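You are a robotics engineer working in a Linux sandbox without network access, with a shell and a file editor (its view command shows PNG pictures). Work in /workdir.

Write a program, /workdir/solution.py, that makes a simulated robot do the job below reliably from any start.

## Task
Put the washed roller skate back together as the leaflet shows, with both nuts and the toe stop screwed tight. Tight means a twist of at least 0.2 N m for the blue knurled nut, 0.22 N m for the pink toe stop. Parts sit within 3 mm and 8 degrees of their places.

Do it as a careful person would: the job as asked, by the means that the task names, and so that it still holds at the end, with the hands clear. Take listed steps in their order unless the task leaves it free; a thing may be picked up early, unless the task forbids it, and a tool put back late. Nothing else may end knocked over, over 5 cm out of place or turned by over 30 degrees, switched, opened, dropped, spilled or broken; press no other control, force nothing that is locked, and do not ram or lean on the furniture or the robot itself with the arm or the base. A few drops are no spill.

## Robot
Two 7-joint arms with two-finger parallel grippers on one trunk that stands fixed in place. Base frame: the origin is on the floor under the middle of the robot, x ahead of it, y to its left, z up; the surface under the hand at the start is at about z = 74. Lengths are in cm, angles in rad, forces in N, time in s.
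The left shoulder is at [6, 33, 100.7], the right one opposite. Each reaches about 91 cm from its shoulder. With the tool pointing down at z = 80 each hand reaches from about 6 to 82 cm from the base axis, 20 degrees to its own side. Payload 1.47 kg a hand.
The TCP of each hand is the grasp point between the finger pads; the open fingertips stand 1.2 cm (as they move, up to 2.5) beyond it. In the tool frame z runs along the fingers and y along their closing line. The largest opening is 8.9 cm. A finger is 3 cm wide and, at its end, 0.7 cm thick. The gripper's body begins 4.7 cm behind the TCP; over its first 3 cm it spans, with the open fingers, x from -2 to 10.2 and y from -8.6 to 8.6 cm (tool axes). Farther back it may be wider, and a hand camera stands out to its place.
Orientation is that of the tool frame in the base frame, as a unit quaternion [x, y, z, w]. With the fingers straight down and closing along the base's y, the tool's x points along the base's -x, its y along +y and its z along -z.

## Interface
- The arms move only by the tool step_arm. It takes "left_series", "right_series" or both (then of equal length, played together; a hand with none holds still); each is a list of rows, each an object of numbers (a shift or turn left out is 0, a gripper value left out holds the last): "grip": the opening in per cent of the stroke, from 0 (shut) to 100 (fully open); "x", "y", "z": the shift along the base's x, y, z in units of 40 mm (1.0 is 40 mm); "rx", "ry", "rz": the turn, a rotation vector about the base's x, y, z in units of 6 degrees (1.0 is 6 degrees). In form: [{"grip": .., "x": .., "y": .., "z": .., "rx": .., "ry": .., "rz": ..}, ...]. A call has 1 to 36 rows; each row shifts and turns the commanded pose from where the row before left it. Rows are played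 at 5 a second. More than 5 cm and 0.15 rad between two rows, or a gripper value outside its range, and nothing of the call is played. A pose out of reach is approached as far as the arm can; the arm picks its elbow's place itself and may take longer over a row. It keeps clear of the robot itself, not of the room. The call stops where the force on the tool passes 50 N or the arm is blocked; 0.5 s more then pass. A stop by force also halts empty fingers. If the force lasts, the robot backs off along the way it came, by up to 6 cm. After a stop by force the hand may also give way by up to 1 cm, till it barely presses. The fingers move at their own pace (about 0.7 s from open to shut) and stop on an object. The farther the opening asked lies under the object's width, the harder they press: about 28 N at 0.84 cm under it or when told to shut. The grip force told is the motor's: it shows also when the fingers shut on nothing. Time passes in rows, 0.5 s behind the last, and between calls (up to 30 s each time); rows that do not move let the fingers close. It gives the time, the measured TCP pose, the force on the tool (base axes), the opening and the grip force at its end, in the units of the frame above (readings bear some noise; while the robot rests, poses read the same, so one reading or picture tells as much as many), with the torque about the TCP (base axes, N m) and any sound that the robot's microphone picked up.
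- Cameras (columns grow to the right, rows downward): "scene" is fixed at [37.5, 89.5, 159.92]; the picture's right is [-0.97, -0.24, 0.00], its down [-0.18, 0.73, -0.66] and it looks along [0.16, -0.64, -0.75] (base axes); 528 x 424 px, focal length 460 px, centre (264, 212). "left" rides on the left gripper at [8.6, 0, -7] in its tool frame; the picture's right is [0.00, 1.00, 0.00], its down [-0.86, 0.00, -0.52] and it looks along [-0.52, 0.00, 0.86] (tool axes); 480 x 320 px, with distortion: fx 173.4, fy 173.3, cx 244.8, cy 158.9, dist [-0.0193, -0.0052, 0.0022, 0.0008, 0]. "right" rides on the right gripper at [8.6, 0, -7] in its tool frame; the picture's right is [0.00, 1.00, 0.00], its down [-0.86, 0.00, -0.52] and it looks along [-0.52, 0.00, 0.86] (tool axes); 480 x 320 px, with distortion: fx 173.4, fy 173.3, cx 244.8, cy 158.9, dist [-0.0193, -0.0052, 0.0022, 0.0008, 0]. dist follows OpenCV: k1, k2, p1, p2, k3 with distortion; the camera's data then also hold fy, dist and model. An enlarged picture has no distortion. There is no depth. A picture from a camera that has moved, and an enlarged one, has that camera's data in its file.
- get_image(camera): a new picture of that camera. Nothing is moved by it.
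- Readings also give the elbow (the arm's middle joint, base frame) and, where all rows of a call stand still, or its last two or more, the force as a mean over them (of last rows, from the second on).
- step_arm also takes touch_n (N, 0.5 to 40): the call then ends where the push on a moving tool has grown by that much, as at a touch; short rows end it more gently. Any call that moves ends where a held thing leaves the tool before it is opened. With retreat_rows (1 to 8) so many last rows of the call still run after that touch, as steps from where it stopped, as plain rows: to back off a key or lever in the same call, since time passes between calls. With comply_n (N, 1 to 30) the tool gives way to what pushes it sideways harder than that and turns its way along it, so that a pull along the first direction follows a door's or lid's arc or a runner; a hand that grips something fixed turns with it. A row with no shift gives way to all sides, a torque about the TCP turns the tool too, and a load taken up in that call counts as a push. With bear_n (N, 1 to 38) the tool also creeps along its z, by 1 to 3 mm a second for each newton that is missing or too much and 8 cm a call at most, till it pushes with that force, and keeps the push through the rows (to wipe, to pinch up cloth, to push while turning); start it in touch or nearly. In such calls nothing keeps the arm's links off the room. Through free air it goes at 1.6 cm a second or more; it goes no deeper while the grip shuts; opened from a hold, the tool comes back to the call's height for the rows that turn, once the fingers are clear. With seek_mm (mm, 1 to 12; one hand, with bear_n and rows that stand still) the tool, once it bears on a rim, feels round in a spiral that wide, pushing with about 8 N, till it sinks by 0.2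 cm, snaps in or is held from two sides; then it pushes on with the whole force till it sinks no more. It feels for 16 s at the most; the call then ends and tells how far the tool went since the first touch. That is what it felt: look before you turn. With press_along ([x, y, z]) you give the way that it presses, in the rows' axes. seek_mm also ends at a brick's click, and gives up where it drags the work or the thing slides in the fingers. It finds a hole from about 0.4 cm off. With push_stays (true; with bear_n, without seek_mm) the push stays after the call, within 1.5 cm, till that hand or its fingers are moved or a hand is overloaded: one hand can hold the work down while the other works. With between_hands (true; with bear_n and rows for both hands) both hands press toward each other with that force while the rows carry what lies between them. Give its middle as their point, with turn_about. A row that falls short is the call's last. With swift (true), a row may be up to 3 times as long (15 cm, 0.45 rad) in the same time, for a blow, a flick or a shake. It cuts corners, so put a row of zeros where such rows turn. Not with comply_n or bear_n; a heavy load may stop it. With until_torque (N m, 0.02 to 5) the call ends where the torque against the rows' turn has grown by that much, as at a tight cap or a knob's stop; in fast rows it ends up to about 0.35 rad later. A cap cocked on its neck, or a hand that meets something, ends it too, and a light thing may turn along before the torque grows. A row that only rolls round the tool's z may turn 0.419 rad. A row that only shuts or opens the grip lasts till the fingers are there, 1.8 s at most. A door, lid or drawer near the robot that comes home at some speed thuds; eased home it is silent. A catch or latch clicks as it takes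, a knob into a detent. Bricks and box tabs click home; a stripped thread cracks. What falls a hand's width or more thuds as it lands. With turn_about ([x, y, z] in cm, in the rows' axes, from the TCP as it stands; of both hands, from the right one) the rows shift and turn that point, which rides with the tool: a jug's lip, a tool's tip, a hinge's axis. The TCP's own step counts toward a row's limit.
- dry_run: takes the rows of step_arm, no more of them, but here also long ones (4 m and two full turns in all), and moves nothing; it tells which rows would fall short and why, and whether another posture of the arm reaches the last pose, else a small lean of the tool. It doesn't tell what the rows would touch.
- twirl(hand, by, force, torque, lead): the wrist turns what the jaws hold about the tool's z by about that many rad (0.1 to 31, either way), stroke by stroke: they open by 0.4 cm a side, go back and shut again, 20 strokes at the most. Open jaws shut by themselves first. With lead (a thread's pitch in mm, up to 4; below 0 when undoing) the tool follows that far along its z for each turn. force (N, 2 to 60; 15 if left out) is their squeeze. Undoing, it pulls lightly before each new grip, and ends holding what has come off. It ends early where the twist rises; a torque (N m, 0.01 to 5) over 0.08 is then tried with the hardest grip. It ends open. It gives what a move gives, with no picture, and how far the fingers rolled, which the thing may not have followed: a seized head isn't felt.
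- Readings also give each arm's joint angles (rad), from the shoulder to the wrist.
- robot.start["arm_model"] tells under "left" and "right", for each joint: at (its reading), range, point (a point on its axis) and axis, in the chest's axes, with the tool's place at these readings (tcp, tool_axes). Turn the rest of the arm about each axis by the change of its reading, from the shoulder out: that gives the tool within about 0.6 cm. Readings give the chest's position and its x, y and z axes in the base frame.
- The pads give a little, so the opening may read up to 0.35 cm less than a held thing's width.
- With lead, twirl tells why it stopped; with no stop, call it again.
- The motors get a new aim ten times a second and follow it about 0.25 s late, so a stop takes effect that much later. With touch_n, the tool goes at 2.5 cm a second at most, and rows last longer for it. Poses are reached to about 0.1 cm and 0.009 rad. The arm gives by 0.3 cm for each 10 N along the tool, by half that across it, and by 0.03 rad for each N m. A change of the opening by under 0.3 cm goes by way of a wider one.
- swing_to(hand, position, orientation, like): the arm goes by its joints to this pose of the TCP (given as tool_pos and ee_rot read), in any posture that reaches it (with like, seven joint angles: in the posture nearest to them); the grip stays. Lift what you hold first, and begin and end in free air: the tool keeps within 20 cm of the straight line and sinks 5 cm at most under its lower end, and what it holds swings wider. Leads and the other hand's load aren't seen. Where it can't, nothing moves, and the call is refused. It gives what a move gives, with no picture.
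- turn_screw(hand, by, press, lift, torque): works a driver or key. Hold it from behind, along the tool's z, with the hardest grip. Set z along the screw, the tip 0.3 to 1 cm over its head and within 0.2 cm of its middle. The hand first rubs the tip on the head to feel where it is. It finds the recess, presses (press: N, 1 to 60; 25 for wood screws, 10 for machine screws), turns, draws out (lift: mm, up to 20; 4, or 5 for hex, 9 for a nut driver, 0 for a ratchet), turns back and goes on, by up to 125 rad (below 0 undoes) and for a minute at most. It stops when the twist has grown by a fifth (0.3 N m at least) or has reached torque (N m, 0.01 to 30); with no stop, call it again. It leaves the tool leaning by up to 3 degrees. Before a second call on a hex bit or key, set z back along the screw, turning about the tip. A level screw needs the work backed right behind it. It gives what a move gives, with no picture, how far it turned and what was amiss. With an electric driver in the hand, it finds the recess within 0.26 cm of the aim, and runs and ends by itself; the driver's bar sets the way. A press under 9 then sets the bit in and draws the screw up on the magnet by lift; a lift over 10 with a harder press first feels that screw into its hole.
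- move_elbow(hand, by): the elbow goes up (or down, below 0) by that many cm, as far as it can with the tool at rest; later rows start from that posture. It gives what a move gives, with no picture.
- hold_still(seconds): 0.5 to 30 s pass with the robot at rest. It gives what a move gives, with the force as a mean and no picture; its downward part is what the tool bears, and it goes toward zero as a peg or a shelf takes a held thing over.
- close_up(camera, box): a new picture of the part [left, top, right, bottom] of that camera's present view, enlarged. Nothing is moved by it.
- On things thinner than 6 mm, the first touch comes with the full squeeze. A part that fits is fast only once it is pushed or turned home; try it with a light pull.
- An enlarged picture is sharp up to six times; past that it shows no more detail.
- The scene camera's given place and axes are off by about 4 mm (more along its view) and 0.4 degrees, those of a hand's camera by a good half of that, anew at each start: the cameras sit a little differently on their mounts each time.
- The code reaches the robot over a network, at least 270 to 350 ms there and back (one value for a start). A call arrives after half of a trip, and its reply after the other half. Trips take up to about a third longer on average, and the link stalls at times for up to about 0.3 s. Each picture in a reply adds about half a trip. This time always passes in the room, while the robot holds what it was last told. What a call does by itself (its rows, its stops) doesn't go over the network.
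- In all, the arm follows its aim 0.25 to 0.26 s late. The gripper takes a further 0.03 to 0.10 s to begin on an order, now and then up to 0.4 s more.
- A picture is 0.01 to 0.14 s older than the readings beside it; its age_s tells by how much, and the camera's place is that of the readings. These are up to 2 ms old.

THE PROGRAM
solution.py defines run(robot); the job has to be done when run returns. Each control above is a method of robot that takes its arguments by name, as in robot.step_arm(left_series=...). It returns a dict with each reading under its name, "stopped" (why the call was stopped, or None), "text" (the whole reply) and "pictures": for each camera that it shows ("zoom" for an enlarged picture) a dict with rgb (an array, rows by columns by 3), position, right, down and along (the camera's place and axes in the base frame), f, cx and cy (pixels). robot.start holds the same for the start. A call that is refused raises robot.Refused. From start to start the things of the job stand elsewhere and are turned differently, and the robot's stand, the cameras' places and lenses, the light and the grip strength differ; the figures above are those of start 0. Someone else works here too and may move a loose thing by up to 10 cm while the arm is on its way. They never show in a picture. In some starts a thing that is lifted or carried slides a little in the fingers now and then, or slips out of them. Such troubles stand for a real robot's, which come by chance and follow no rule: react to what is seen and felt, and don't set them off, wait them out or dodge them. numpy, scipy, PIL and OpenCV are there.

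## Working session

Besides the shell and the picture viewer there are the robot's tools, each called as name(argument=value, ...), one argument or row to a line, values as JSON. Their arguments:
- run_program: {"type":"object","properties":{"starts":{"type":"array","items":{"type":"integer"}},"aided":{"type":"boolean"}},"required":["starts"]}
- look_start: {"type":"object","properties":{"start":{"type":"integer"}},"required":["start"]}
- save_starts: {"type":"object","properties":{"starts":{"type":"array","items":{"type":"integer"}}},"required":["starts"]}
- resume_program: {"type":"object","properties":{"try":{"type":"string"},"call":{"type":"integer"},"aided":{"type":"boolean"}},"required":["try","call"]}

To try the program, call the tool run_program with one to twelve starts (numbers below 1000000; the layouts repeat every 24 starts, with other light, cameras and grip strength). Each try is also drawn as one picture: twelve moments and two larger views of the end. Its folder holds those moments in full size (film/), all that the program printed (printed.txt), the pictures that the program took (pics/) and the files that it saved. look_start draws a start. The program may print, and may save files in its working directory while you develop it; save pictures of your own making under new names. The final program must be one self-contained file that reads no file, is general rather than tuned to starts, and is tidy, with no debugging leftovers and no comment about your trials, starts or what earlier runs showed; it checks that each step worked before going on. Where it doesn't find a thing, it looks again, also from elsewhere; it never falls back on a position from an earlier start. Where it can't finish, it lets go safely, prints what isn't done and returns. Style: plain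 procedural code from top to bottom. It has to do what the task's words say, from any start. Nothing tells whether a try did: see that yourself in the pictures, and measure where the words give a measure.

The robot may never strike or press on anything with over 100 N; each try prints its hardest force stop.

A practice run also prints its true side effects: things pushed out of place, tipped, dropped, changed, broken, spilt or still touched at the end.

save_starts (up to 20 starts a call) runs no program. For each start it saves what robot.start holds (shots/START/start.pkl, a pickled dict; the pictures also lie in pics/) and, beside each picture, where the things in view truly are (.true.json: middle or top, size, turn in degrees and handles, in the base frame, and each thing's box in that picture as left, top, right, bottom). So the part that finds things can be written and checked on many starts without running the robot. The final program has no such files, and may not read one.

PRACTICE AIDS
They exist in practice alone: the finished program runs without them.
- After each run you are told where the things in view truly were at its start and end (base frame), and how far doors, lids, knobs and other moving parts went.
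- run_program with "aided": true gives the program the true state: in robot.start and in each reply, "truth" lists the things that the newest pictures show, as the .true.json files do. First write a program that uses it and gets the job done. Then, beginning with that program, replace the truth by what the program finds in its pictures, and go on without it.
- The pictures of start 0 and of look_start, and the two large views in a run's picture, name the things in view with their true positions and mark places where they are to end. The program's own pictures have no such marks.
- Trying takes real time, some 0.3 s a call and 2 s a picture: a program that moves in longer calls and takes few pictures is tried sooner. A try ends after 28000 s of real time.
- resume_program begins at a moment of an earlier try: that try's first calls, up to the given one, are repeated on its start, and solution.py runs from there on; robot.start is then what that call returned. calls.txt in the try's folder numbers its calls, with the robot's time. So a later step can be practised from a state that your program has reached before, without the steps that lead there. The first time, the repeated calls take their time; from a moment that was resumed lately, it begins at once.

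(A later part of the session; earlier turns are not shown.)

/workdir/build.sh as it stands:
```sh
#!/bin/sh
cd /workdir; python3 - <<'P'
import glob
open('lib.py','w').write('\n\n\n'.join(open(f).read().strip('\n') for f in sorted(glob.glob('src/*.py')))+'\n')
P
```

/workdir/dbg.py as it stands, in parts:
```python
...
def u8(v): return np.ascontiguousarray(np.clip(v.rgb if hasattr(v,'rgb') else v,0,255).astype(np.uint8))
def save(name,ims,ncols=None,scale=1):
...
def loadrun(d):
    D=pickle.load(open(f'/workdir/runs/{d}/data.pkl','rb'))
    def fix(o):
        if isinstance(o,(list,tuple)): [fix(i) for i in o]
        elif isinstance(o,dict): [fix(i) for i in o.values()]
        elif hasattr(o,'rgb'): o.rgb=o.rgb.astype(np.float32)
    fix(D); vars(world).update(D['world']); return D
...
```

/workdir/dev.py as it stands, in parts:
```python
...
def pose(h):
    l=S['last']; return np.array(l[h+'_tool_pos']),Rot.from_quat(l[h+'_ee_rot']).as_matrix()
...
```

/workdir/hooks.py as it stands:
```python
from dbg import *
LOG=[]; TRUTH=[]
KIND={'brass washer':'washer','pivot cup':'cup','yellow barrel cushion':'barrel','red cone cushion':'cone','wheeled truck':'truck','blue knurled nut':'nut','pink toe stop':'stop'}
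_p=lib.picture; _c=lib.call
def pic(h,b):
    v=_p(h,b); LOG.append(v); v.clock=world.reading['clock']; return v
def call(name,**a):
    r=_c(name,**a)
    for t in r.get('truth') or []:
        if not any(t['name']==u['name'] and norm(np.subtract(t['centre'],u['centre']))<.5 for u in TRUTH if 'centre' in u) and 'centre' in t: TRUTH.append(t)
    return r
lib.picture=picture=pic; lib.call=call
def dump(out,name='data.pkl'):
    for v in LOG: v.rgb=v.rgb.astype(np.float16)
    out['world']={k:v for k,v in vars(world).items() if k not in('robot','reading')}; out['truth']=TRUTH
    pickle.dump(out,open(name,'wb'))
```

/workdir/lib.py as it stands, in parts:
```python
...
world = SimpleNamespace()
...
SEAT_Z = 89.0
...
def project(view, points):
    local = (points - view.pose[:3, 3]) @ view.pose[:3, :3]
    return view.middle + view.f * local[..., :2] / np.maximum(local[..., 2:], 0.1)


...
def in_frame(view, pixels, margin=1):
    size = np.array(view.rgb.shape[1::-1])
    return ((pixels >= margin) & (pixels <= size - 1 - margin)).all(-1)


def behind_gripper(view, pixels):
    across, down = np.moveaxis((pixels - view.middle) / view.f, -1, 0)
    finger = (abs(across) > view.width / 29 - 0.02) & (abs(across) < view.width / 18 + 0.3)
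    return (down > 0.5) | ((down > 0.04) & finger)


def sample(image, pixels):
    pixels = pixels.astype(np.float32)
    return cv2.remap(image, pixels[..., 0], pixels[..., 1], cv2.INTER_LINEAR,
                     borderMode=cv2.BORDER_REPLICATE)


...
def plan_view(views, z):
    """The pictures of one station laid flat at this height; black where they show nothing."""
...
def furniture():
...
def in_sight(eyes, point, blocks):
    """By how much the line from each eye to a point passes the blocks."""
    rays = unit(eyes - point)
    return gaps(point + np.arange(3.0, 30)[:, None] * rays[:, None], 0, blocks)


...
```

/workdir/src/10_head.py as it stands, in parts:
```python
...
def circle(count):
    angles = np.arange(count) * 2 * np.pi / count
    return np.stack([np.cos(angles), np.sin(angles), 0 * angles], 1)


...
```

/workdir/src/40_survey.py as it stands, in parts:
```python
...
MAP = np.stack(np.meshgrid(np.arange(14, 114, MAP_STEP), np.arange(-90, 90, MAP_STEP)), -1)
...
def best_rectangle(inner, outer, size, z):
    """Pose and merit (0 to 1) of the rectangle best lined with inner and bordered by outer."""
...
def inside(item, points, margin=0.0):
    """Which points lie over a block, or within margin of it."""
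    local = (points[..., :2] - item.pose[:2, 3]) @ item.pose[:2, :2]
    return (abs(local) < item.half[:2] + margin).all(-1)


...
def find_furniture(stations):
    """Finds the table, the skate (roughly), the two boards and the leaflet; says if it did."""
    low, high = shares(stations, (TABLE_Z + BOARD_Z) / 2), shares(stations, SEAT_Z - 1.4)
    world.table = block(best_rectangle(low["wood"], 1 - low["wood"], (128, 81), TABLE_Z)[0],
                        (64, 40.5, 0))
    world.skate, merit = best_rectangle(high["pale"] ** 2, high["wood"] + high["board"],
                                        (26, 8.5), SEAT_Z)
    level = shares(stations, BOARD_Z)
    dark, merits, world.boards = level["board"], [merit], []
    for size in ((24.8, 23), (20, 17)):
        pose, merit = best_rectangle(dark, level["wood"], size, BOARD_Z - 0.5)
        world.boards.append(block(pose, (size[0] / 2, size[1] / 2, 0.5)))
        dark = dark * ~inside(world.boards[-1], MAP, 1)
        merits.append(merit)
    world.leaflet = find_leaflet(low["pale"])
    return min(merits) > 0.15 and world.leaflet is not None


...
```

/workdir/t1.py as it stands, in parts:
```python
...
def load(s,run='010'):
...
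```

run_program(
  starts=[0,3,4,7,9,10,11,13,15,18,21,23],
  aided=true,
)

```text
start 0: the program ran to its end; ended at 218 s after 134 calls; force stops 0; side effects: none; picture: runs/013_start0/film.png
truly, at the start (base frame, cm): brass washer middle [45.4, 4.1, 76.0], turned -96.0 degrees; brass washer middle [44.7, -2.1, 76.0], turned -96.0 degrees; brass washer middle [44.1, -8.3, 76.0], turned -96.0 degrees; brass washer middle [43.5, -14.4, 76.0], turned -96.0 degrees; brass washer middle [52.8, 3.3, 76.0], turned -96.0 degrees; pivot cup middle [85.4, 52.1, 74.9], turned -104.0 degrees; yellow barrel cushion middle [74.2, 12.6, 74.6], turned -125.0 degrees; red cone cushion middle [44.4, -30.5, 74.5], turned 171.0 degrees; wheeled truck middle [50.6, 52.6, 77.6], turned 47.0 degrees; pivot cup middle [65.9, 35.4, 74.9], turned -145.0 degrees; yellow barrel cushion middle [71.2, -1.6, 74.6], turned -52.0 degrees; red cone cushion middle [72.2, 28.3, 74.5], turned 139.0 degrees; wheeled truck middle [51.7, 37.9, 77.0], turned 80.0 degrees; blue knurled nut middle [71.2, -31.1, 74.9], turned -73.0 degrees; blue knurled nut middle [61.2, -20.6, 75.2], turned 141.0 degrees; pink toe stop middle [77.8, -15.2, 75.4], turned -79.0 degrees
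truly, at the end (base frame, cm): brass washer middle [45.4, 4.1, 76.0], turned -96.0 degrees; brass washer middle [44.7, -2.1, 76.0], turned -96.0 degrees; brass washer middle [44.1, -8.3, 76.0], turned -96.0 degrees; brass washer middle [43.5, -14.4, 76.0], turned -96.0 degrees; brass washer middle [52.8, 3.3, 76.0], turned -96.0 degrees; pivot cup middle [85.4, 52.1, 74.9], turned -104.0 degrees; yellow barrel cushion middle [74.2, 12.6, 74.6], turned -125.0 degrees; red cone cushion middle [44.4, -30.5, 74.5], turned 171.0 degrees; wheeled truck middle [50.6, 52.6, 77.6], turned 47.0 degrees; pivot cup middle [65.9, 35.4, 74.9], turned -145.0 degrees; yellow barrel cushion middle [71.2, -1.6, 74.6], turned -52.0 degrees; red cone cushion middle [72.2, 28.3, 74.5], turned 139.0 degrees; wheeled truck middle [51.7, 37.9, 77.0], turned 80.0 degrees; blue knurled nut middle [71.2, -31.1, 74.9], turned -73.0 degrees; blue knurled nut middle [61.2, -20.6, 75.2], turned 141.0 degrees; pink toe stop middle [77.8, -15.2, 75.4], turned -79.0 degrees
right True True [58.03 19.86] -90.02 0.7
left True True [57.95 19.81] -90.11 0.71

start 3: the program ran to its end; ended at 162 s after 102 calls; force stops 0; side effects: none; picture: runs/013_start3/film.png
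truly, at the start (base frame, cm): brass washer middle [41.5, -3.2, 76.0], turned -86.0 degrees; brass washer middle [41.9, -9.4, 76.0], turned -86.0 degrees; brass washer middle [42.3, -15.6, 76.0], turned -86.0 degrees; brass washer middle [42.7, -21.8, 76.0], turned -86.0 degrees; brass washer middle [49.0, -2.7, 76.0], turned -86.0 degrees; pivot cup middle [74.6, 22.4, 74.9], turned -121.0 degrees; yellow barrel cushion middle [58.0, -25.4, 75.2], turned 175.0 degrees; red cone cushion middle [40.3, 22.2, 74.5], turned -178.0 degrees; wheeled truck middle [72.5, 27.2, 76.6], turned 95.0 degrees; pivot cup middle [79.2, 52.7, 74.9], turned 16.0 degrees; yellow barrel cushion middle [53.6, 6.8, 74.6], turned -128.0 degrees; red cone cushion middle [69.7, 17.8, 74.5], turned 177.0 degrees; wheeled truck middle [61.1, 39.1, 76.6], turned 78.0 degrees; blue knurled nut middle [64.9, 9.1, 74.9], turned 49.0 degrees; blue knurled nut middle [47.0, -11.6, 75.9], turned -76.0 degrees; pink toe stop middle [75.6, -9.6, 75.4], turned 44.0 degrees
truly, at the end (base frame, cm): brass washer middle [41.5, -3.2, 76.0], turned -86.0 degrees; brass washer middle [41.9, -9.4, 76.0], turned -86.0 degrees; brass washer middle [42.3, -15.6, 76.0], turned -86.0 degrees; brass washer middle [42.7, -21.8, 76.0], turned -86.0 degrees; brass washer middle [49.0, -2.7, 76.0], turned -86.0 degrees; pivot cup middle [74.6, 22.4, 74.9], turned -121.0 degrees; yellow barrel cushion middle [58.0, -25.4, 75.2], turned 175.0 degrees; red cone cushion middle [40.3, 22.2, 74.5], turned -178.0 degrees; wheeled truck middle [72.5, 27.2, 76.6], turned 95.0 degrees; pivot cup middle [79.2, 52.7, 74.9], turned 16.0 degrees; yellow barrel cushion middle [53.6, 6.8, 74.6], turned -128.0 degrees; red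 cone cushion middle [69.7, 17.8, 74.5], turned 177.0 degrees; wheeled truck middle [61.1, 39.1, 76.6], turned 78.0 degrees; blue knurled nut middle [64.9, 9.1, 74.9], turned 49.0 degrees; blue knurled nut middle [47.0, -11.6, 75.9], turned -76.0 degrees; pink toe stop middle [75.6, -9.6, 75.4], turned 44.0 degrees
right True False [56.7  79.87] -0.5 0.0
left True False [56.7  79.87] -0.5 0.02

start 4: the program ran to its end; ended at 220 s after 134 calls; force stops 0; side effects: none; picture: runs/013_start4/film.png
truly, at the start (base frame, cm): brass washer middle [53.5, -23.7, 76.0], turned -90.0 degrees; brass washer middle [53.5, -29.9, 76.0], turned -90.0 degrees; brass washer middle [53.5, -36.1, 76.0], turned -90.0 degrees; brass washer middle [53.5, -42.3, 76.0], turned -90.0 degrees; brass washer middle [61.0, -23.7, 76.0], turned -90.0 degrees; pivot cup middle [45.1, 13.6, 74.9], turned 42.0 degrees; yellow barrel cushion middle [64.2, -40.2, 75.6], turned 90.0 degrees; red cone cushion middle [33.8, -46.1, 74.5], turned -50.0 degrees; wheeled truck middle [58.1, 38.6, 77.0], turned 101.0 degrees; pivot cup middle [47.2, 4.5, 74.9], turned 27.0 degrees; yellow barrel cushion middle [74.5, -9.6, 74.6], turned -112.0 degrees; red cone cushion middle [44.5, -22.6, 74.5], turned 77.0 degrees; wheeled truck middle [42.4, -7.4, 76.6], turned -2.0 degrees; blue knurled nut middle [85.2, -20.2, 74.9], turned 3.0 degrees; blue knurled nut middle [51.2, -15.4, 74.9], turned -10.0 degrees; pink toe stop middle [66.7, -26.6, 76.3], turned -15.0 degrees
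truly, at the end (base frame, cm): brass washer middle [53.5, -23.7, 76.0], turned -90.0 degrees; brass washer middle [53.5, -29.9, 76.0], turned -90.0 degrees; brass washer middle [53.5, -36.1, 76.0], turned -90.0 degrees; brass washer middle [53.5, -42.3, 76.0], turned -90.0 degrees; brass washer middle [61.0, -23.7, 76.0], turned -90.0 degrees; pivot cup middle [45.1, 13.6, 74.9], turned 42.0 degrees; yellow barrel cushion middle [64.2, -40.2, 75.6], turned 90.0 degrees; red cone cushion middle [33.8, -46.1, 74.5], turned -50.0 degrees; wheeled truck middle [58.1, 38.6, 77.0], turned 101.0 degrees; pivot cup middle [47.2, 4.5, 74.9], turned 27.0 degrees; yellow barrel cushion middle [74.5, -9.6, 74.6], turned -112.0 degrees; red cone cushion middle [44.5, -22.6, 74.5], turned 77.0 degrees; wheeled truck middle [42.4, -7.4, 76.6], turned -2.0 degrees; blue knurled nut middle [85.2, -20.2, 74.9], turned 3.0 degrees; blue knurled nut middle [51.2, -15.4, 74.9], turned -10.0 degrees; pink toe stop middle [66.7, -26.6, 76.3], turned -15.0 degrees
right True True [58.02 -0.18] -90.03 0.69
left True True [57.95 -0.12] -89.96 0.74

start 7: the program ran to its end; ended at 227 s after 134 calls; force stops 0; side effects: none; picture: runs/013_start7/film.png
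truly, at the start (base frame, cm): brass washer middle [49.0, -11.3, 76.0], turned -96.0 degrees; brass washer middle [48.4, -17.4, 76.0], turned -96.0 degrees; brass washer middle [47.8, -23.6, 76.0], turned -96.0 degrees; brass washer middle [47.2, -29.8, 76.0], turned -96.0 degrees; brass washer middle [56.5, -12.0, 76.0], turned -96.0 degrees; pivot cup middle [77.4, -6.7, 74.9], turned -164.0 degrees; yellow barrel cushion middle [64.8, -31.8, 75.6], turned 14.0 degrees; red cone cushion middle [53.8, -43.8, 74.5], turned 136.0 degrees; wheeled truck middle [64.4, 48.6, 76.6], turned -128.0 degrees; yellow barrel cushion middle [81.0, -26.4, 74.6], turned -83.0 degrees; red cone cushion middle [76.0, -1.7, 74.5], turned -59.0 degrees; wheeled truck middle [76.4, 11.1, 76.6], turned -163.0 degrees; blue knurled nut middle [54.6, -32.8, 75.9], turned -100.0 degrees; blue knurled nut middle [42.2, -16.1, 75.2], turned 90.0 degrees; pink toe stop middle [75.8, -22.2, 75.4], turned 90.0 degrees; parts board middle [55.6, -21.2, 75.1], turned -96.0 degrees
truly, at the end (base frame, cm): brass washer middle [49.0, -11.3, 76.0], turned -96.0 degrees; brass washer middle [48.4, -17.4, 76.0], turned -96.0 degrees; brass washer middle [47.8, -23.6, 76.0], turned -96.0 degrees; brass washer middle [47.2, -29.8, 76.0], turned -96.0 degrees; brass washer middle [56.5, -12.0, 76.0], turned -96.0 degrees; pivot cup middle [77.4, -6.7, 74.9], turned -164.0 degrees; yellow barrel cushion middle [64.8, -31.8, 75.6], turned 14.0 degrees; red cone cushion middle [53.8, -43.8, 74.5], turned 136.0 degrees; wheeled truck middle [64.4, 48.6, 76.6], turned -128.0 degrees; yellow barrel cushion middle [81.0, -26.4, 74.6], turned -83.0 degrees; red cone cushion middle [76.0, -1.7, 74.5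], turned -59.0 degrees; wheeled truck middle [76.4, 11.1, 76.6], turned -163.0 degrees; blue knurled nut middle [54.6, -32.8, 75.9], turned -100.0 degrees; blue knurled nut middle [42.2, -16.1, 75.2], turned 90.0 degrees; pink toe stop middle [75.8, -22.2, 75.4], turned 90.0 degrees
right True True [62.98  4.79] -90.01 0.75
left True True [63.06  4.86] -90.02 0.72

start 9: the program ran to its end; ended at 209 s after 134 calls; force stops 0; side effects: none; picture: runs/013_start9/film.png
truly, at the start (base frame, cm): brass washer middle [53.5, -8.7, 76.0], turned -90.0 degrees; brass washer middle [53.5, -14.9, 76.0], turned -90.0 degrees; brass washer middle [53.5, -21.1, 76.0], turned -90.0 degrees; brass washer middle [53.5, -27.3, 76.0], turned -90.0 degrees; brass washer middle [61.0, -8.7, 76.0], turned -90.0 degrees; pivot cup middle [49.3, 8.8, 74.9], turned 35.0 degrees; yellow barrel cushion middle [41.1, 17.4, 74.6], turned 167.0 degrees; red cone cushion middle [43.5, -4.9, 74.5], turned -119.0 degrees; wheeled truck middle [68.4, 24.8, 76.8], turned -59.0 degrees; yellow barrel cushion middle [33.6, -8.9, 74.6], turned 55.0 degrees; red cone cushion middle [48.3, 1.2, 74.5], turned -77.0 degrees; wheeled truck middle [55.9, 40.4, 77.6], turned -62.0 degrees; blue knurled nut middle [60.3, -0.5, 74.9], turned -144.0 degrees; blue knurled nut middle [67.6, -34.7, 74.9], turned 15.0 degrees; pink toe stop middle [67.6, 1.2, 75.4], turned -56.0 degrees; truck rest middle [51.5, 45.3, 75.6], turned -83.0 degrees
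truly, at the end (base frame, cm): brass washer middle [53.5, -8.7, 76.0], turned -90.0 degrees; brass washer middle [53.5, -14.9, 76.0], turned -90.0 degrees; brass washer middle [53.5, -21.1, 76.0], turned -90.0 degrees; brass washer middle [53.5, -27.3, 76.0], turned -90.0 degrees; brass washer middle [61.0, -8.7, 76.0], turned -90.0 degrees; pivot cup middle [49.3, 8.8, 74.9], turned 35.0 degrees; yellow barrel cushion middle [41.1, 17.4, 74.6], turned 167.0 degrees; red cone cushion middle [43.5, -4.9, 74.5], turned -119.0 degrees; wheeled truck middle [68.4, 24.8, 76.8], turned -59.0 degrees; pivot cup middle [72.9, 37.2, 74.9], turned 22.0 degrees; yellow barrel cushion middle [33.6, -8.9, 74.6], turned 55.0 degrees; red cone cushion middle [48.3, 1.2, 74.5], turned -77.0 degrees; wheeled truck middle [55.9, 40.4, 77.6], turned -62.0 degrees; blue knurled nut middle [60.3, -0.5, 74.9], turned -144.0 degrees; blue knurled nut middle [67.6, -34.7, 74.9], turned 15.0 degrees; pink toe stop middle [67.6, 1.2, 75.4], turned -56.0 degrees
right True True [58.01 14.78] -89.84 0.7
left True True [57.96 14.81] -89.99 0.67

start 10: the program ran to its end; ended at 207 s after 134 calls; force stops 0; side effects: none; picture: runs/013_start10/film.png
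truly, at the start (base frame, cm): brass washer middle [52.2, -19.8, 76.0], turned -111.0 degrees; brass washer middle [50.0, -25.6, 76.0], turned -111.0 degrees; brass washer middle [47.7, -31.3, 76.0], turned -111.0 degrees; brass washer middle [45.5, -37.1, 76.0], turned -111.0 degrees; brass washer middle [59.2, -22.5, 76.0], turned -111.0 degrees; pivot cup middle [72.3, -12.5, 74.9], turned 24.0 degrees; yellow barrel cushion middle [85.0, -29.2, 74.6], turned -41.0 degrees; red cone cushion middle [77.2, -46.8, 74.5], turned 156.0 degrees; wheeled truck middle [44.9, 29.6, 77.0], turned 140.0 degrees; pivot cup middle [67.3, 40.0, 74.9], turned 180.0 degrees; yellow barrel cushion middle [66.7, -8.3, 74.6], turned 9.0 degrees; red cone cushion middle [79.1, -19.5, 74.5], turned -40.0 degrees; wheeled truck middle [42.3, 0.1, 76.6], turned 29.0 degrees; blue knurled nut middle [84.9, -17.8, 74.9], turned 39.0 degrees; blue knurled nut middle [59.2, -45.5, 75.9], turned -105.0 degrees; pink toe stop middle [44.2, -20.1, 75.7], turned 71.0 degrees
truly, at the end (base frame, cm): brass washer middle [52.2, -19.8, 76.0], turned -111.0 degrees; brass washer middle [50.0, -25.6, 76.0], turned -111.0 degrees; brass washer middle [47.7, -31.3, 76.0], turned -111.0 degrees; brass washer middle [45.5, -37.1, 76.0], turned -111.0 degrees; brass washer middle [59.2, -22.5, 76.0], turned -111.0 degrees; pivot cup middle [72.3, -12.5, 74.9], turned 24.0 degrees; yellow barrel cushion middle [85.0, -29.2, 74.6], turned -41.0 degrees; red cone cushion middle [77.2, -46.8, 74.5], turned 156.0 degrees; wheeled truck middle [44.9, 29.6, 77.0], turned 140.0 degrees; pivot cup middle [67.3, 40.0, 74.9], turned 180.0 degrees; yellow barrel cushion middle [66.7, -8.3, 74.6], turned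 9.0 degrees; red cone cushion middle [79.1, -19.5, 74.5], turned -40.0 degrees; wheeled truck middle [42.3, 0.1, 76.6], turned 29.0 degrees; blue knurled nut middle [84.9, -17.8, 74.9], turned 39.0 degrees; blue knurled nut middle [59.2, -45.5, 75.9], turned -105.0 degrees; pink toe stop middle [44.2, -20.1, 75.7], turned 71.0 degrees
right True True [57.98  4.77] -89.92 0.72
left True True [58.06  4.84] -90.01 0.68

start 11: the program ran to its end; ended at 210 s after 134 calls; force stops 0; side effects: none; picture: runs/013_start11/film.png
truly, at the start (base frame, cm): brass washer middle [53.5, -8.7, 76.0], turned -90.0 degrees; brass washer middle [53.5, -14.9, 76.0], turned -90.0 degrees; brass washer middle [53.5, -21.1, 76.0], turned -90.0 degrees; brass washer middle [53.5, -27.3, 76.0], turned -90.0 degrees; brass washer middle [61.0, -8.7, 76.0], turned -90.0 degrees; pivot cup middle [44.3, 9.8, 74.9], turned 97.0 degrees; yellow barrel cushion middle [66.1, -33.0, 74.6], turned -34.0 degrees; red cone cushion middle [66.7, 0.9, 74.5], turned -30.0 degrees; wheeled truck middle [38.4, 19.1, 76.6], turned 111.0 degrees; yellow barrel cushion middle [72.3, 9.4, 74.6], turned -134.0 degrees; red cone cushion middle [52.3, 8.9, 75.2], turned 86.0 degrees; wheeled truck middle [47.2, 33.0, 76.8], turned 92.0 degrees; blue knurled nut middle [73.6, 26.0, 74.9], turned 69.0 degrees; blue knurled nut middle [82.4, -22.1, 74.9], turned -104.0 degrees; pink toe stop middle [72.4, -15.0, 76.3], turned -48.0 degrees
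truly, at the end (base frame, cm): brass washer middle [53.5, -8.7, 76.0], turned -90.0 degrees; brass washer middle [53.5, -14.9, 76.0], turned -90.0 degrees; brass washer middle [53.5, -21.1, 76.0], turned -90.0 degrees; brass washer middle [53.5, -27.3, 76.0], turned -90.0 degrees; brass washer middle [61.0, -8.7, 76.0], turned -90.0 degrees; pivot cup middle [44.3, 9.8, 74.9], turned 97.0 degrees; yellow barrel cushion middle [66.1, -33.0, 74.6], turned -34.0 degrees; red cone cushion middle [66.7, 0.9, 74.5], turned -30.0 degrees; wheeled truck middle [38.4, 19.1, 76.6], turned 111.0 degrees; pivot cup middle [73.6, 51.5, 74.9], turned -37.0 degrees; yellow barrel cushion middle [72.3, 9.4, 74.6], turned -134.0 degrees; red cone cushion middle [52.3, 8.9, 75.2], turned 86.0 degrees; wheeled truck middle [47.2, 33.0, 76.8], turned 92.0 degrees; blue knurled nut middle [73.6, 26.0, 74.9], turned 69.0 degrees; blue knurled nut middle [82.4, -22.1, 74.9], turned -104.0 degrees; pink toe stop middle [72.4, -15.0, 76.3], turned -48.0 degrees
right True True [58.05 14.79] -89.97 0.71
left True True [58.03 14.88] -90.07 0.73

start 13: the program ran to its end; ended at 227 s after 134 calls; force stops 0; side effects: none; picture: runs/013_start13/film.png
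truly, at the start (base frame, cm): brass washer middle [54.6, -14.0, 76.0], turned -75.0 degrees; brass washer middle [56.3, -20.0, 76.0], turned -75.0 degrees; brass washer middle [57.9, -26.0, 76.0], turned -75.0 degrees; brass washer middle [59.6, -32.0, 76.0], turned -75.0 degrees; brass washer middle [61.8, -12.0, 76.0], turned -75.0 degrees; pivot cup middle [82.7, 40.7, 74.9], turned -15.0 degrees; yellow barrel cushion middle [47.6, -0.2, 74.6], turned -68.0 degrees; red cone cushion middle [53.8, -0.7, 74.5], turned 94.0 degrees; wheeled truck middle [58.2, 50.0, 77.0], turned -93.0 degrees; pivot cup middle [68.8, 7.8, 74.9], turned -125.0 degrees; yellow barrel cushion middle [33.2, -7.7, 74.6], turned 143.0 degrees; wheeled truck middle [35.8, 30.5, 76.6], turned -56.0 degrees; blue knurled nut middle [33.2, -19.9, 74.9], turned 127.0 degrees; blue knurled nut middle [66.5, -11.4, 75.9], turned -29.0 degrees; pink toe stop middle [60.0, -1.0, 75.4], turned -59.0 degrees; parts board middle [64.3, -21.0, 75.1], turned -75.0 degrees
truly, at the end (base frame, cm): brass washer middle [54.6, -14.0, 76.0], turned -75.0 degrees; brass washer middle [56.3, -20.0, 76.0], turned -75.0 degrees; brass washer middle [57.9, -26.0, 76.0], turned -75.0 degrees; brass washer middle [59.6, -32.0, 76.0], turned -75.0 degrees; brass washer middle [61.8, -12.0, 76.0], turned -75.0 degrees; pivot cup middle [82.7, 40.7, 74.9], turned -15.0 degrees; yellow barrel cushion middle [47.6, -0.2, 74.6], turned -68.0 degrees; red cone cushion middle [53.8, -0.7, 74.5], turned 94.0 degrees; wheeled truck middle [58.2, 50.0, 77.0], turned -93.0 degrees; pivot cup middle [68.8, 7.8, 74.9], turned -125.0 degrees; yellow barrel cushion middle [33.2, -7.7, 74.6], turned 143.0 degrees;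 wheeled truck middle [35.8, 30.5, 76.6], turned -56.0 degrees; blue knurled nut middle [33.2, -19.9, 74.9], turned 127.0 degrees; blue knurled nut middle [66.5, -11.4, 75.9], turned -29.0 degrees; pink toe stop middle [60.0, -1.0, 75.4], turned -59.0 degrees; parts board middle [64.3, -21.0, 75.1], turned -75.0 degrees
right True True [57.99 14.83] -89.87 0.73
left True True [57.9 14.8] -89.94 0.71

start 15: the program ran to its end; ended at 220 s after 134 calls; force stops 0; side effects: none; picture: runs/013_start15/film.png
truly, at the start (base frame, cm): brass washer middle [51.8, -27.0, 76.0], turned -89.0 degrees; brass washer middle [51.9, -33.2, 76.0], turned -89.0 degrees; brass washer middle [52.0, -39.4, 76.0], turned -89.0 degrees; brass washer middle [52.1, -45.6, 76.0], turned -89.0 degrees; brass washer middle [59.3, -26.9, 76.0], turned -89.0 degrees; yellow barrel cushion middle [47.7, -42.3, 75.6], turned -14.0 degrees; red cone cushion middle [41.6, -22.2, 74.5], turned 176.0 degrees; wheeled truck middle [44.5, 4.7, 76.6], turned -166.0 degrees; pivot cup middle [79.6, 27.0, 74.9], turned 47.0 degrees; yellow barrel cushion middle [49.8, -14.7, 74.6], turned 110.0 degrees; red cone cushion middle [69.1, -8.9, 74.5], turned 150.0 degrees; wheeled truck middle [71.3, 13.5, 76.6], turned 22.0 degrees; blue knurled nut middle [70.4, 3.8, 74.9], turned -54.0 degrees; blue knurled nut middle [75.5, -1.9, 74.9], turned -141.0 degrees; pink toe stop middle [70.2, -19.6, 75.4], turned -177.0 degrees
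truly, at the end (base frame, cm): brass washer middle [51.8, -27.0, 76.0], turned -89.0 degrees; brass washer middle [51.9, -33.2, 76.0], turned -89.0 degrees; brass washer middle [52.0, -39.4, 76.0], turned -89.0 degrees; brass washer middle [52.1, -45.6, 76.0], turned -89.0 degrees; brass washer middle [59.3, -26.9, 76.0], turned -89.0 degrees; yellow barrel cushion middle [47.7, -42.3, 75.6], turned -14.0 degrees; red cone cushion middle [41.6, -22.2, 74.5], turned 176.0 degrees; wheeled truck middle [44.5, 4.7, 76.6], turned -166.0 degrees; pivot cup middle [79.6, 27.0, 74.9], turned 47.0 degrees; yellow barrel cushion middle [49.8, -14.7, 74.6], turned 110.0 degrees; red cone cushion middle [69.1, -8.9, 74.5], turned 150.0 degrees; wheeled truck middle [71.3, 13.5, 76.6], turned 22.0 degrees; blue knurled nut middle [70.4, 3.8, 74.9], turned -54.0 degrees; blue knurled nut middle [75.5, -1.9, 74.9], turned -141.0 degrees; pink toe stop middle [70.2, -19.6, 75.4], turned -177.0 degrees; parts board middle [59.5, -36.2, 75.1], turned -89.0 degrees
right True True [57.97 -0.2 ] -90.0 0.75
left True True [58.01 -0.27] -89.94 0.68

start 18: the program ran to its end; ended at 219 s after 134 calls; force stops 0; side effects: none; picture: runs/013_start18/film.png
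truly, at the start (base frame, cm): brass washer middle [53.5, 1.3, 76.0], turned -90.0 degrees; brass washer middle [53.5, -4.9, 76.0], turned -90.0 degrees; brass washer middle [53.5, -11.1, 76.0], turned -90.0 degrees; brass washer middle [53.5, -17.3, 76.0], turned -90.0 degrees; brass washer middle [61.0, 1.3, 76.0], turned -90.0 degrees; pivot cup middle [70.2, 43.1, 74.9], turned 170.0 degrees; yellow barrel cushion middle [68.7, 24.0, 74.6], turned 20.0 degrees; red cone cushion middle [47.8, 14.0, 74.5], turned 77.0 degrees; wheeled truck middle [56.8, 56.0, 77.6], turned 40.0 degrees; yellow barrel cushion middle [75.3, 13.0, 74.6], turned 101.0 degrees; red cone cushion middle [71.9, 33.3, 74.5], turned -160.0 degrees; wheeled truck middle [73.5, 57.9, 76.6], turned 2.0 degrees; blue knurled nut middle [38.8, -15.4, 74.9], turned 118.0 degrees; blue knurled nut middle [65.9, 0.0, 75.9], turned -88.0 degrees; pink toe stop middle [68.8, -25.8, 75.4], turned 108.0 degrees; truck rest middle [51.7, 54.5, 75.6], turned -129.0 degrees
truly, at the end (base frame, cm): brass washer middle [53.5, 1.3, 76.0], turned -90.0 degrees; brass washer middle [53.5, -4.9, 76.0], turned -90.0 degrees; brass washer middle [53.5, -11.1, 76.0], turned -90.0 degrees; brass washer middle [53.5, -17.3, 76.0], turned -90.0 degrees; brass washer middle [61.0, 1.3, 76.0], turned -90.0 degrees; pivot cup middle [70.2, 43.1, 74.9], turned 170.0 degrees; yellow barrel cushion middle [68.7, 24.0, 74.6], turned 20.0 degrees; red cone cushion middle [47.8, 14.0, 74.5], turned 77.0 degrees; wheeled truck middle [56.8, 56.0, 77.6], turned 40.0 degrees; pivot cup middle [63.9, 35.2, 74.9], turned -167.0 degrees; yellow barrel cushion middle [75.3, 13.0, 74.6], turned 101.0 degrees; red cone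 cushion middle [71.9, 33.3, 74.5], turned -160.0 degrees; wheeled truck middle [73.5, 57.9, 76.6], turned 2.0 degrees; blue knurled nut middle [38.8, -15.4, 74.9], turned 118.0 degrees; blue knurled nut middle [65.9, 0.0, 75.9], turned -88.0 degrees; pink toe stop middle [68.8, -25.8, 75.4], turned 108.0 degrees
right True True [57.98 24.77] -89.97 0.66
left True True [58.04 24.77] -89.95 0.7

start 21: the program ran to its end; ended at 219 s after 134 calls; force stops 0; side effects: none; picture: runs/013_start21/film.png
truly, at the start (base frame, cm): brass washer middle [53.5, -8.7, 76.0], turned -90.0 degrees; brass washer middle [53.5, -14.9, 76.0], turned -90.0 degrees; brass washer middle [53.5, -21.1, 76.0], turned -90.0 degrees; brass washer middle [53.5, -27.3, 76.0], turned -90.0 degrees; brass washer middle [61.0, -8.7, 76.0], turned -90.0 degrees; pivot cup middle [37.9, 15.5, 74.9], turned -129.0 degrees; yellow barrel cushion middle [40.6, -16.2, 74.6], turned 112.0 degrees; red cone cushion middle [62.2, -1.5, 74.5], turned -91.0 degrees; wheeled truck middle [69.2, 55.7, 76.6], turned 111.0 degrees; yellow barrel cushion middle [76.0, 0.4, 74.6], turned 7.0 degrees; red cone cushion middle [88.5, -10.0, 74.5], turned -80.0 degrees; wheeled truck middle [56.6, 46.0, 77.6], turned 103.0 degrees; blue knurled nut middle [47.5, -21.1, 75.2], turned 92.0 degrees; blue knurled nut middle [63.5, -18.5, 75.9], turned -65.0 degrees; pink toe stop middle [67.9, 4.0, 75.4], turned -160.0 degrees; parts board middle [61.0, -18.0, 75.1], turned -90.0 degrees
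truly, at the end (base frame, cm): brass washer middle [53.5, -8.7, 76.0], turned -90.0 degrees; brass washer middle [53.5, -14.9, 76.0], turned -90.0 degrees; brass washer middle [53.5, -21.1, 76.0], turned -90.0 degrees; brass washer middle [53.5, -27.3, 76.0], turned -90.0 degrees; brass washer middle [61.0, -8.7, 76.0], turned -90.0 degrees; pivot cup middle [37.9, 15.5, 74.9], turned -129.0 degrees; yellow barrel cushion middle [40.6, -16.2, 74.6], turned 112.0 degrees; red cone cushion middle [62.2, -1.5, 74.5], turned -91.0 degrees; wheeled truck middle [69.2, 55.7, 76.6], turned 111.0 degrees; yellow barrel cushion middle [76.0, 0.4, 74.6], turned 7.0 degrees; red cone cushion middle [88.5, -10.0, 74.5], turned -80.0 degrees; wheeled truck middle [56.6, 46.0, 77.6], turned 103.0 degrees; blue knurled nut middle [47.5, -21.1, 75.2], turned 92.0 degrees; blue knurled nut middle [63.5, -18.5, 75.9], turned -65.0 degrees; pink toe stop middle [67.9, 4.0, 75.4], turned -160.0 degrees; parts board middle [61.0, -18.0, 75.1], turned -90.0 degrees
right True True [57.98 14.8 ] -89.9 0.74
left True True [58.07 14.78] -89.98 0.68

start 23: the program ran to its end; ended at 228 s after 134 calls; force stops 0; side effects: none; picture: runs/013_start23/film.png
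truly, at the start (base frame, cm): brass washer middle [40.6, -23.5, 76.0], turned -83.0 degrees; brass washer middle [41.3, -29.7, 76.0], turned -83.0 degrees; brass washer middle [42.0, -35.8, 76.0], turned -83.0 degrees; brass washer middle [42.8, -42.0, 76.0], turned -83.0 degrees; brass washer middle [48.1, -22.6, 76.0], turned -83.0 degrees; pivot cup middle [67.5, -11.4, 74.9], turned -61.0 degrees; yellow barrel cushion middle [46.2, -32.6, 75.6], turned 45.0 degrees; red cone cushion middle [53.7, -49.1, 74.5], turned -160.0 degrees; wheeled truck middle [74.3, 28.8, 76.6], turned 154.0 degrees; pivot cup middle [62.6, 46.7, 74.9], turned -19.0 degrees; yellow barrel cushion middle [68.5, -24.7, 74.6], turned 78.0 degrees; red cone cushion middle [78.0, -29.6, 74.5], turned -85.0 degrees; wheeled truck middle [40.6, 13.0, 76.6], turned 83.0 degrees; blue knurled nut middle [74.0, -3.9, 74.9], turned 56.0 degrees; blue knurled nut middle [53.7, -31.8, 75.9], turned 8.0 degrees; pink toe stop middle [71.1, 1.7, 75.4], turned -1.0 degrees
truly, at the end (base frame, cm): brass washer middle [40.6, -23.5, 76.0], turned -83.0 degrees; brass washer middle [41.3, -29.7, 76.0], turned -83.0 degrees; brass washer middle [42.0, -35.8, 76.0], turned -83.0 degrees; brass washer middle [42.8, -42.0, 76.0], turned -83.0 degrees; brass washer middle [48.1, -22.6, 76.0], turned -83.0 degrees; pivot cup middle [67.5, -11.4, 74.9], turned -61.0 degrees; yellow barrel cushion middle [46.2, -32.6, 75.6], turned 45.0 degrees; red cone cushion middle [53.7, -49.1, 74.5], turned -160.0 degrees; wheeled truck middle [74.3, 28.8, 76.6], turned 154.0 degrees; yellow barrel cushion middle [68.5, -24.7, 74.6], turned 78.0 degrees; red cone cushion middle [78.0, -29.6, 74.5], turned -85.0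 degrees; wheeled truck middle [40.6, 13.0, 76.6], turned 83.0 degrees; blue knurled nut middle [74.0, -3.9, 74.9], turned 56.0 degrees; blue knurled nut middle [53.7, -31.8, 75.9], turned 8.0 degrees; pink toe stop middle [71.1, 1.7, 75.4], turned -1.0 degrees; parts board middle [49.1, -31.9, 75.1], turned -83.0 degrees
right True True [58.01  4.84] -89.92 0.73
left True True [58.01  4.92] -89.91 0.72
```

```bash
cd /workdir
python3 - <<'E'
s=open('/workdir/src/40_survey.py').read()
s=s.replace('''best_rectangle(high["pale"] ** 2, high["wood"] + high["board"],
                                        (26, 8.5), SEAT_Z)''','''best_rectangle(high["pale"] ** 2 * inside(world.table, MAP, -18),
                                        high["wood"] + high["board"], (26, 8.5), SEAT_Z)''')
open('/workdir/src/40_survey.py','w').write(s)
E
./build.sh; cat > t4.py <<'E'
from hooks import *
RUNS=(0,4,7,9,10,11,13,15,18,21,23)
if __name__=='__main__':
  rows={k:[] for k in ('washer','barrel','cone','nut','stop','cup')}
  for s in RUNS:
    D=loadrun(f'013_start{s}'); done=set()
    for t,V in sorted(D['parts'],key=lambda e:-e[0]['tilt']):
        k=KIND[t['name']]
        if len(V)<2: print(s,k,t['centre'],len(V))
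        if k in rows and k not in done and V:
            done.add(k); v=V[0]; p=project(v,np.array(t['centre'])); sc=v.f/norm(v.pose[:3,3]-t['centre'])
            rows[k].append(cv2.resize(cv2.getRectSubPix(u8(v),(int(sc*6),)*2,tuple(map(float,p))),(140,140)))
  save('a.png',sum(rows.values(),[]),11)
E
python3 t4.py
```

```text
(no output)
```

View /workdir/v/a.png

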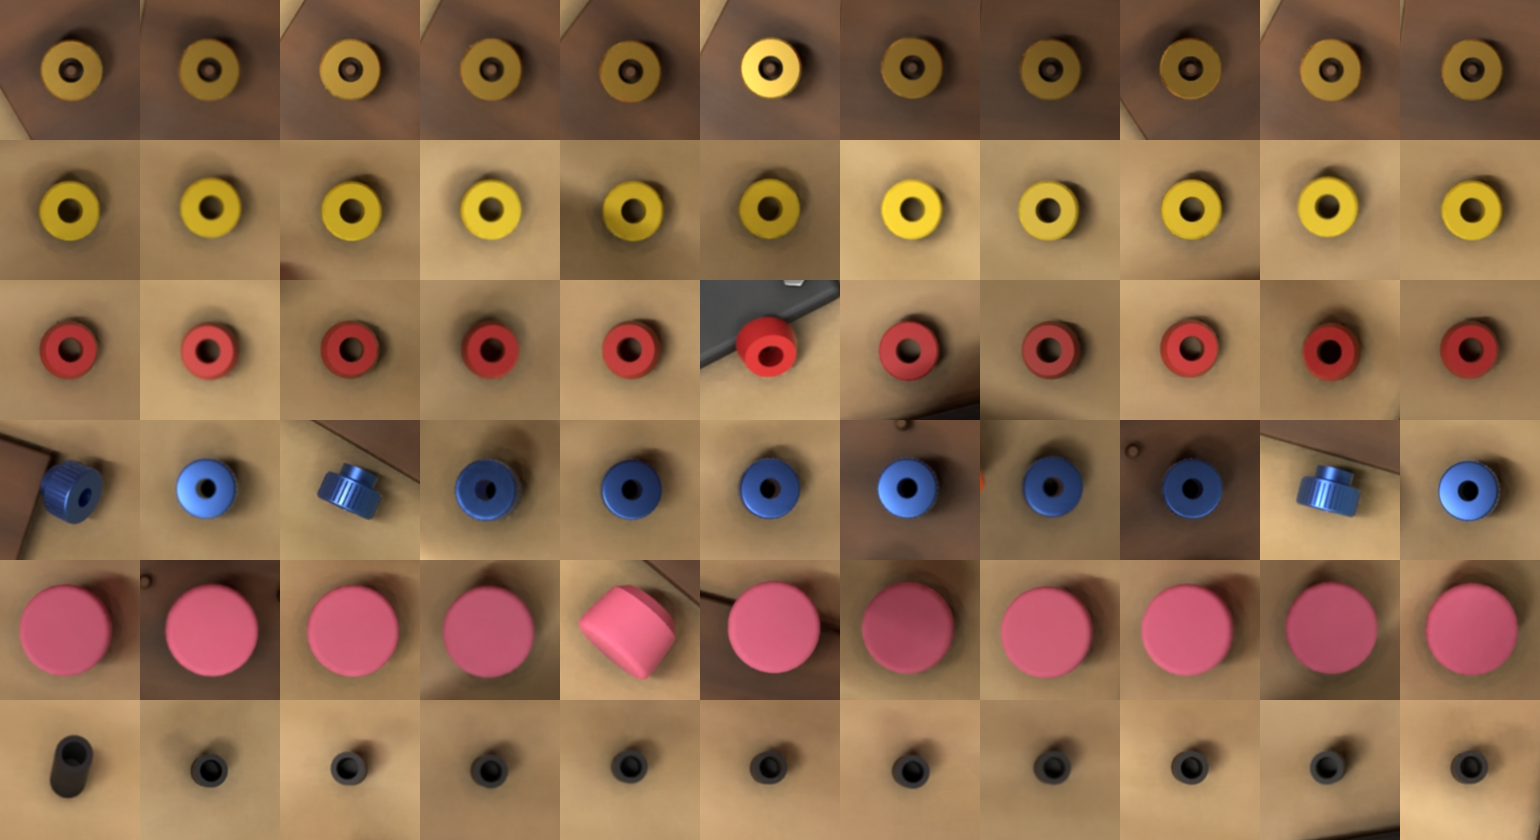

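```bash
cd /workdir && cat > t5.py <<'E'
from hooks import *
from t4 import RUNS
ims=[]
for s in RUNS:
    D=loadrun(f'013_start{s}')
    for t,V in D['parts']:
        k=KIND[t['name']]
        if k!='truck' and t['tilt']>3:
            print(s,k,t['centre'],t['tilt'])
            for v in V:
                p=project(v,np.array(t['centre'])); sc=v.f/norm(v.pose[:3,3]-t['centre'])
                ims.append(cv2.resize(cv2.getRectSubPix(u8(v),(int(sc*5.5),)*2,tuple(map(float,p))),(260,260),interpolation=cv2.INTER_CUBIC))
save('a.png',ims,6)
E
python3 t5.py; python3 - <<'E'
import json,glob
for s in range(24):
    seen=set()
    for f in glob.glob(f'/workdir/shots/{s}/pics/*.true.json'):
        d=json.load(open(f)); d=d if isinstance(d,list) else d.get('things',d)
        for t in d:
            if t.get('tilt',0)>3 and 'truck' not in t['name'] and 'leaf' not in t['name']: seen.add((t['name'].split()[-2],tuple(t['centre']),t['tilt']))
    if seen: print(s,seen)
E
```

```text
0 nut [61.2, -20.6, 75.2] 53
7 nut [42.2, -16.1, 75.2] 90
10 stop [44.2, -20.1, 75.7] 85
11 cone [52.3, 8.9, 75.2] 50
13 cone [65.9, 18.0, 74.5] 180
21 nut [47.5, -21.1, 75.2] 90
0 {('knurled', (61.2, -20.6, 75.2), 53)}
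1 {('knurled', (51.1, -24.4, 75.2), 90)}
3 {('barrel', (58.0, -25.4, 75.2), 90)}
5 {('barrel', (54.0, 0.8, 75.1), 33), ('cone', (43.4, -9.7, 75.3), 51)}
7 {('knurled', (42.2, -16.1, 75.2), 90)}
8 {('knurled', (47.9, -21.9, 75.2), 51), ('barrel', (53.6, -29.6, 75.1), 34)}
10 {('toe', (44.2, -20.1, 75.7), 85)}
11 {('cone', (52.3, 8.9, 75.2), 50)}
12 {('cone', (67.8, -15.1, 75.2), 44)}
14 {('knurled', (37.6, 7.4, 75.2), 90)}
20 {('barrel', (77.2, -12.5, 75.1), 30)}
21 {('knurled', (47.5, -21.1, 75.2), 90)}
```

View /workdir/v/a.png

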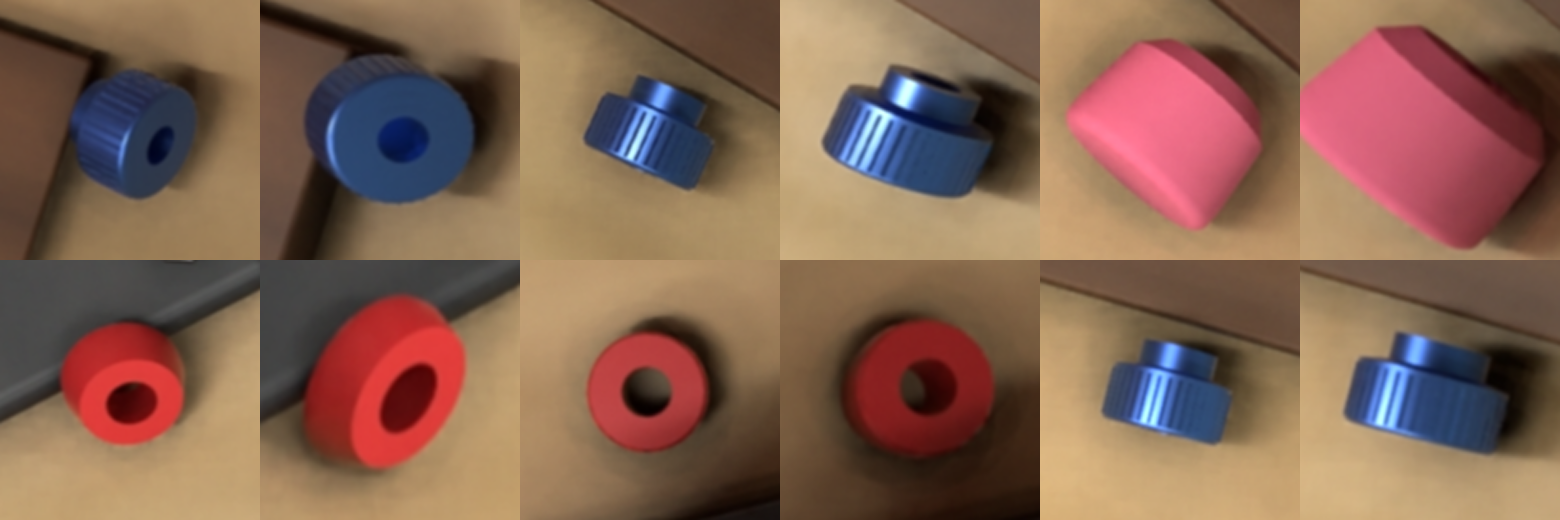

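```bash
cd /workdir && cat > t5.py <<'E'
from hooks import *
from t4 import RUNS
import collections
C=collections.defaultdict(list)
for s in RUNS:
    D=loadrun(f'013_start{s}')
    for t,V in D['parts']:
        k=KIND[t['name']]; c=np.array(t['centre'])
        if k=='truck':
            a=np.radians(t['yaw']); pts=np.vstack([c+[0,0,1.5]+sg*5.3*np.array([-np.sin(a),np.cos(a),0])+circle(6)*.4 for sg in (-1,1)])
        elif t['tilt']>3: continue
        else: pts=c+circle(12)*(.3 if k=='cup' else .82)+[0,0,t['size'][2]/2*.8]
        for v in sum(D['stations'],[])+V:
            v.pose=v.tool@world.mount[v.hand]; px=project(v,pts)
            if (in_frame(v,px)&~behind_gripper(v,px)).all() and in_sight(v.pose[None,:3,3],c,furniture()[:8])[0]>1.5:
                col=np.median(sample(v.rgb,px[None])[0],0); h=cv2.cvtColor(col[None,None],cv2.COLOR_RGB2HSV)[0,0]
                if h[0]>300:h[0]-=360
                C[k].append(h)
    for S in D['stations']:
        f=plan_view(S,74.5); h=cv2.cvtColor(f,cv2.COLOR_RGB2HSV); ok=f.any(2)&inside(world.table,MAP,-3)&(MAP[...,0]<80)&(norm((MAP-world.skate[:2,3])/[20,42],axis=2)>1)
        for t,V in D['parts']: ok&=norm(MAP-t['centre'][:2],axis=2)>(17 if 'truck' in t['name'] else 4.5)
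        b=inside(world.boards[0],MAP,-1)|inside(world.boards[1],MAP,-1); w=~(inside(world.boards[0],MAP,2)|inside(world.boards[1],MAP,2))
        C['board']+=list(h[ok&b][::20]); C['wood']+=list(h[ok&w][::50])
for k,v in C.items():
    q=np.percentile(v,[0.2,2,50,98,99.8],axis=0); print(k,len(v),'H',q[:,0].round(),'S',q[:,1],'V',q[:,2].round())
w=np.array(C['washer']); print(w[w[:,0]>44.5][:, :].round(2).tolist()[:12])
E
python3 t5.py
```

```text
truck 94 H [16. 16. 18. 19. 21.] S [0.62 0.64 0.77 0.84 0.85] V [170. 186. 242. 286. 293.]
cup 124 H [-30.  -7.  28.  83. 156.] S [0.03 0.06 0.26 0.47 0.49] V [ 3.  3. 26. 53. 57.]
cone 110 H [0. 0. 2. 4. 5.] S [0.49 0.52 0.72 0.78 0.79] V [123. 127. 171. 223. 248.]
barrel 122 H [45. 46. 48. 49. 50.] S [0.58 0.64 0.8  0.86 0.88] V [154. 162. 213. 260. 272.]
washer 321 H [ 30.  32.  41. 157. 218.] S [0.05 0.07 0.69 0.8  0.82] V [ 82.  87. 124. 312. 358.]
stop 59 H [-14. -14. -12. -10. -10.] S [0.53 0.53 0.54 0.56 0.57] V [154. 156. 204. 248. 250.]
nut 122 H [210. 217. 223. 260. 263.] S [0.39 0.46 0.58 0.63 0.64] V [ 50.  54.  94. 284. 291.]
board 3067 H [21. 22. 24. 25. 26.] S [0.41 0.45 0.54 0.6  0.62] V [ 52.  67.  90. 116. 121.]
wood 33227 H [31. 32. 34. 37. 41.] S [0.16 0.35 0.43 0.48 0.49] V [121. 138. 184. 249. 310.]
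[[60.619998931884766, 0.20999999344348907, 244.14999389648438], [61.970001220703125, 0.20999999344348907, 248.3699951171875], [133.1300048828125, 0.029999999329447746, 266.80999755859375], [62.220001220703125, 0.15000000596046448, 246.4499969482422], [64.62999725341797, 0.15000000596046448, 249.61000061035156], [218.67999267578125, 0.07000000029802322, 252.13999938964844], [217.6999969482422, 0.07000000029802322, 244.57000732421875], [217.74000549316406, 0.07000000029802322, 274.6300048828125], [46.369998931884766, 0.6700000166893005, 111.83000183105469], [46.470001220703125, 0.6800000071525574, 116.01000213623047], [46.4900016784668, 0.6800000071525574, 113.44000244140625], [48.40999984741211, 0.6600000262260437, 127.9000015258789]]
```

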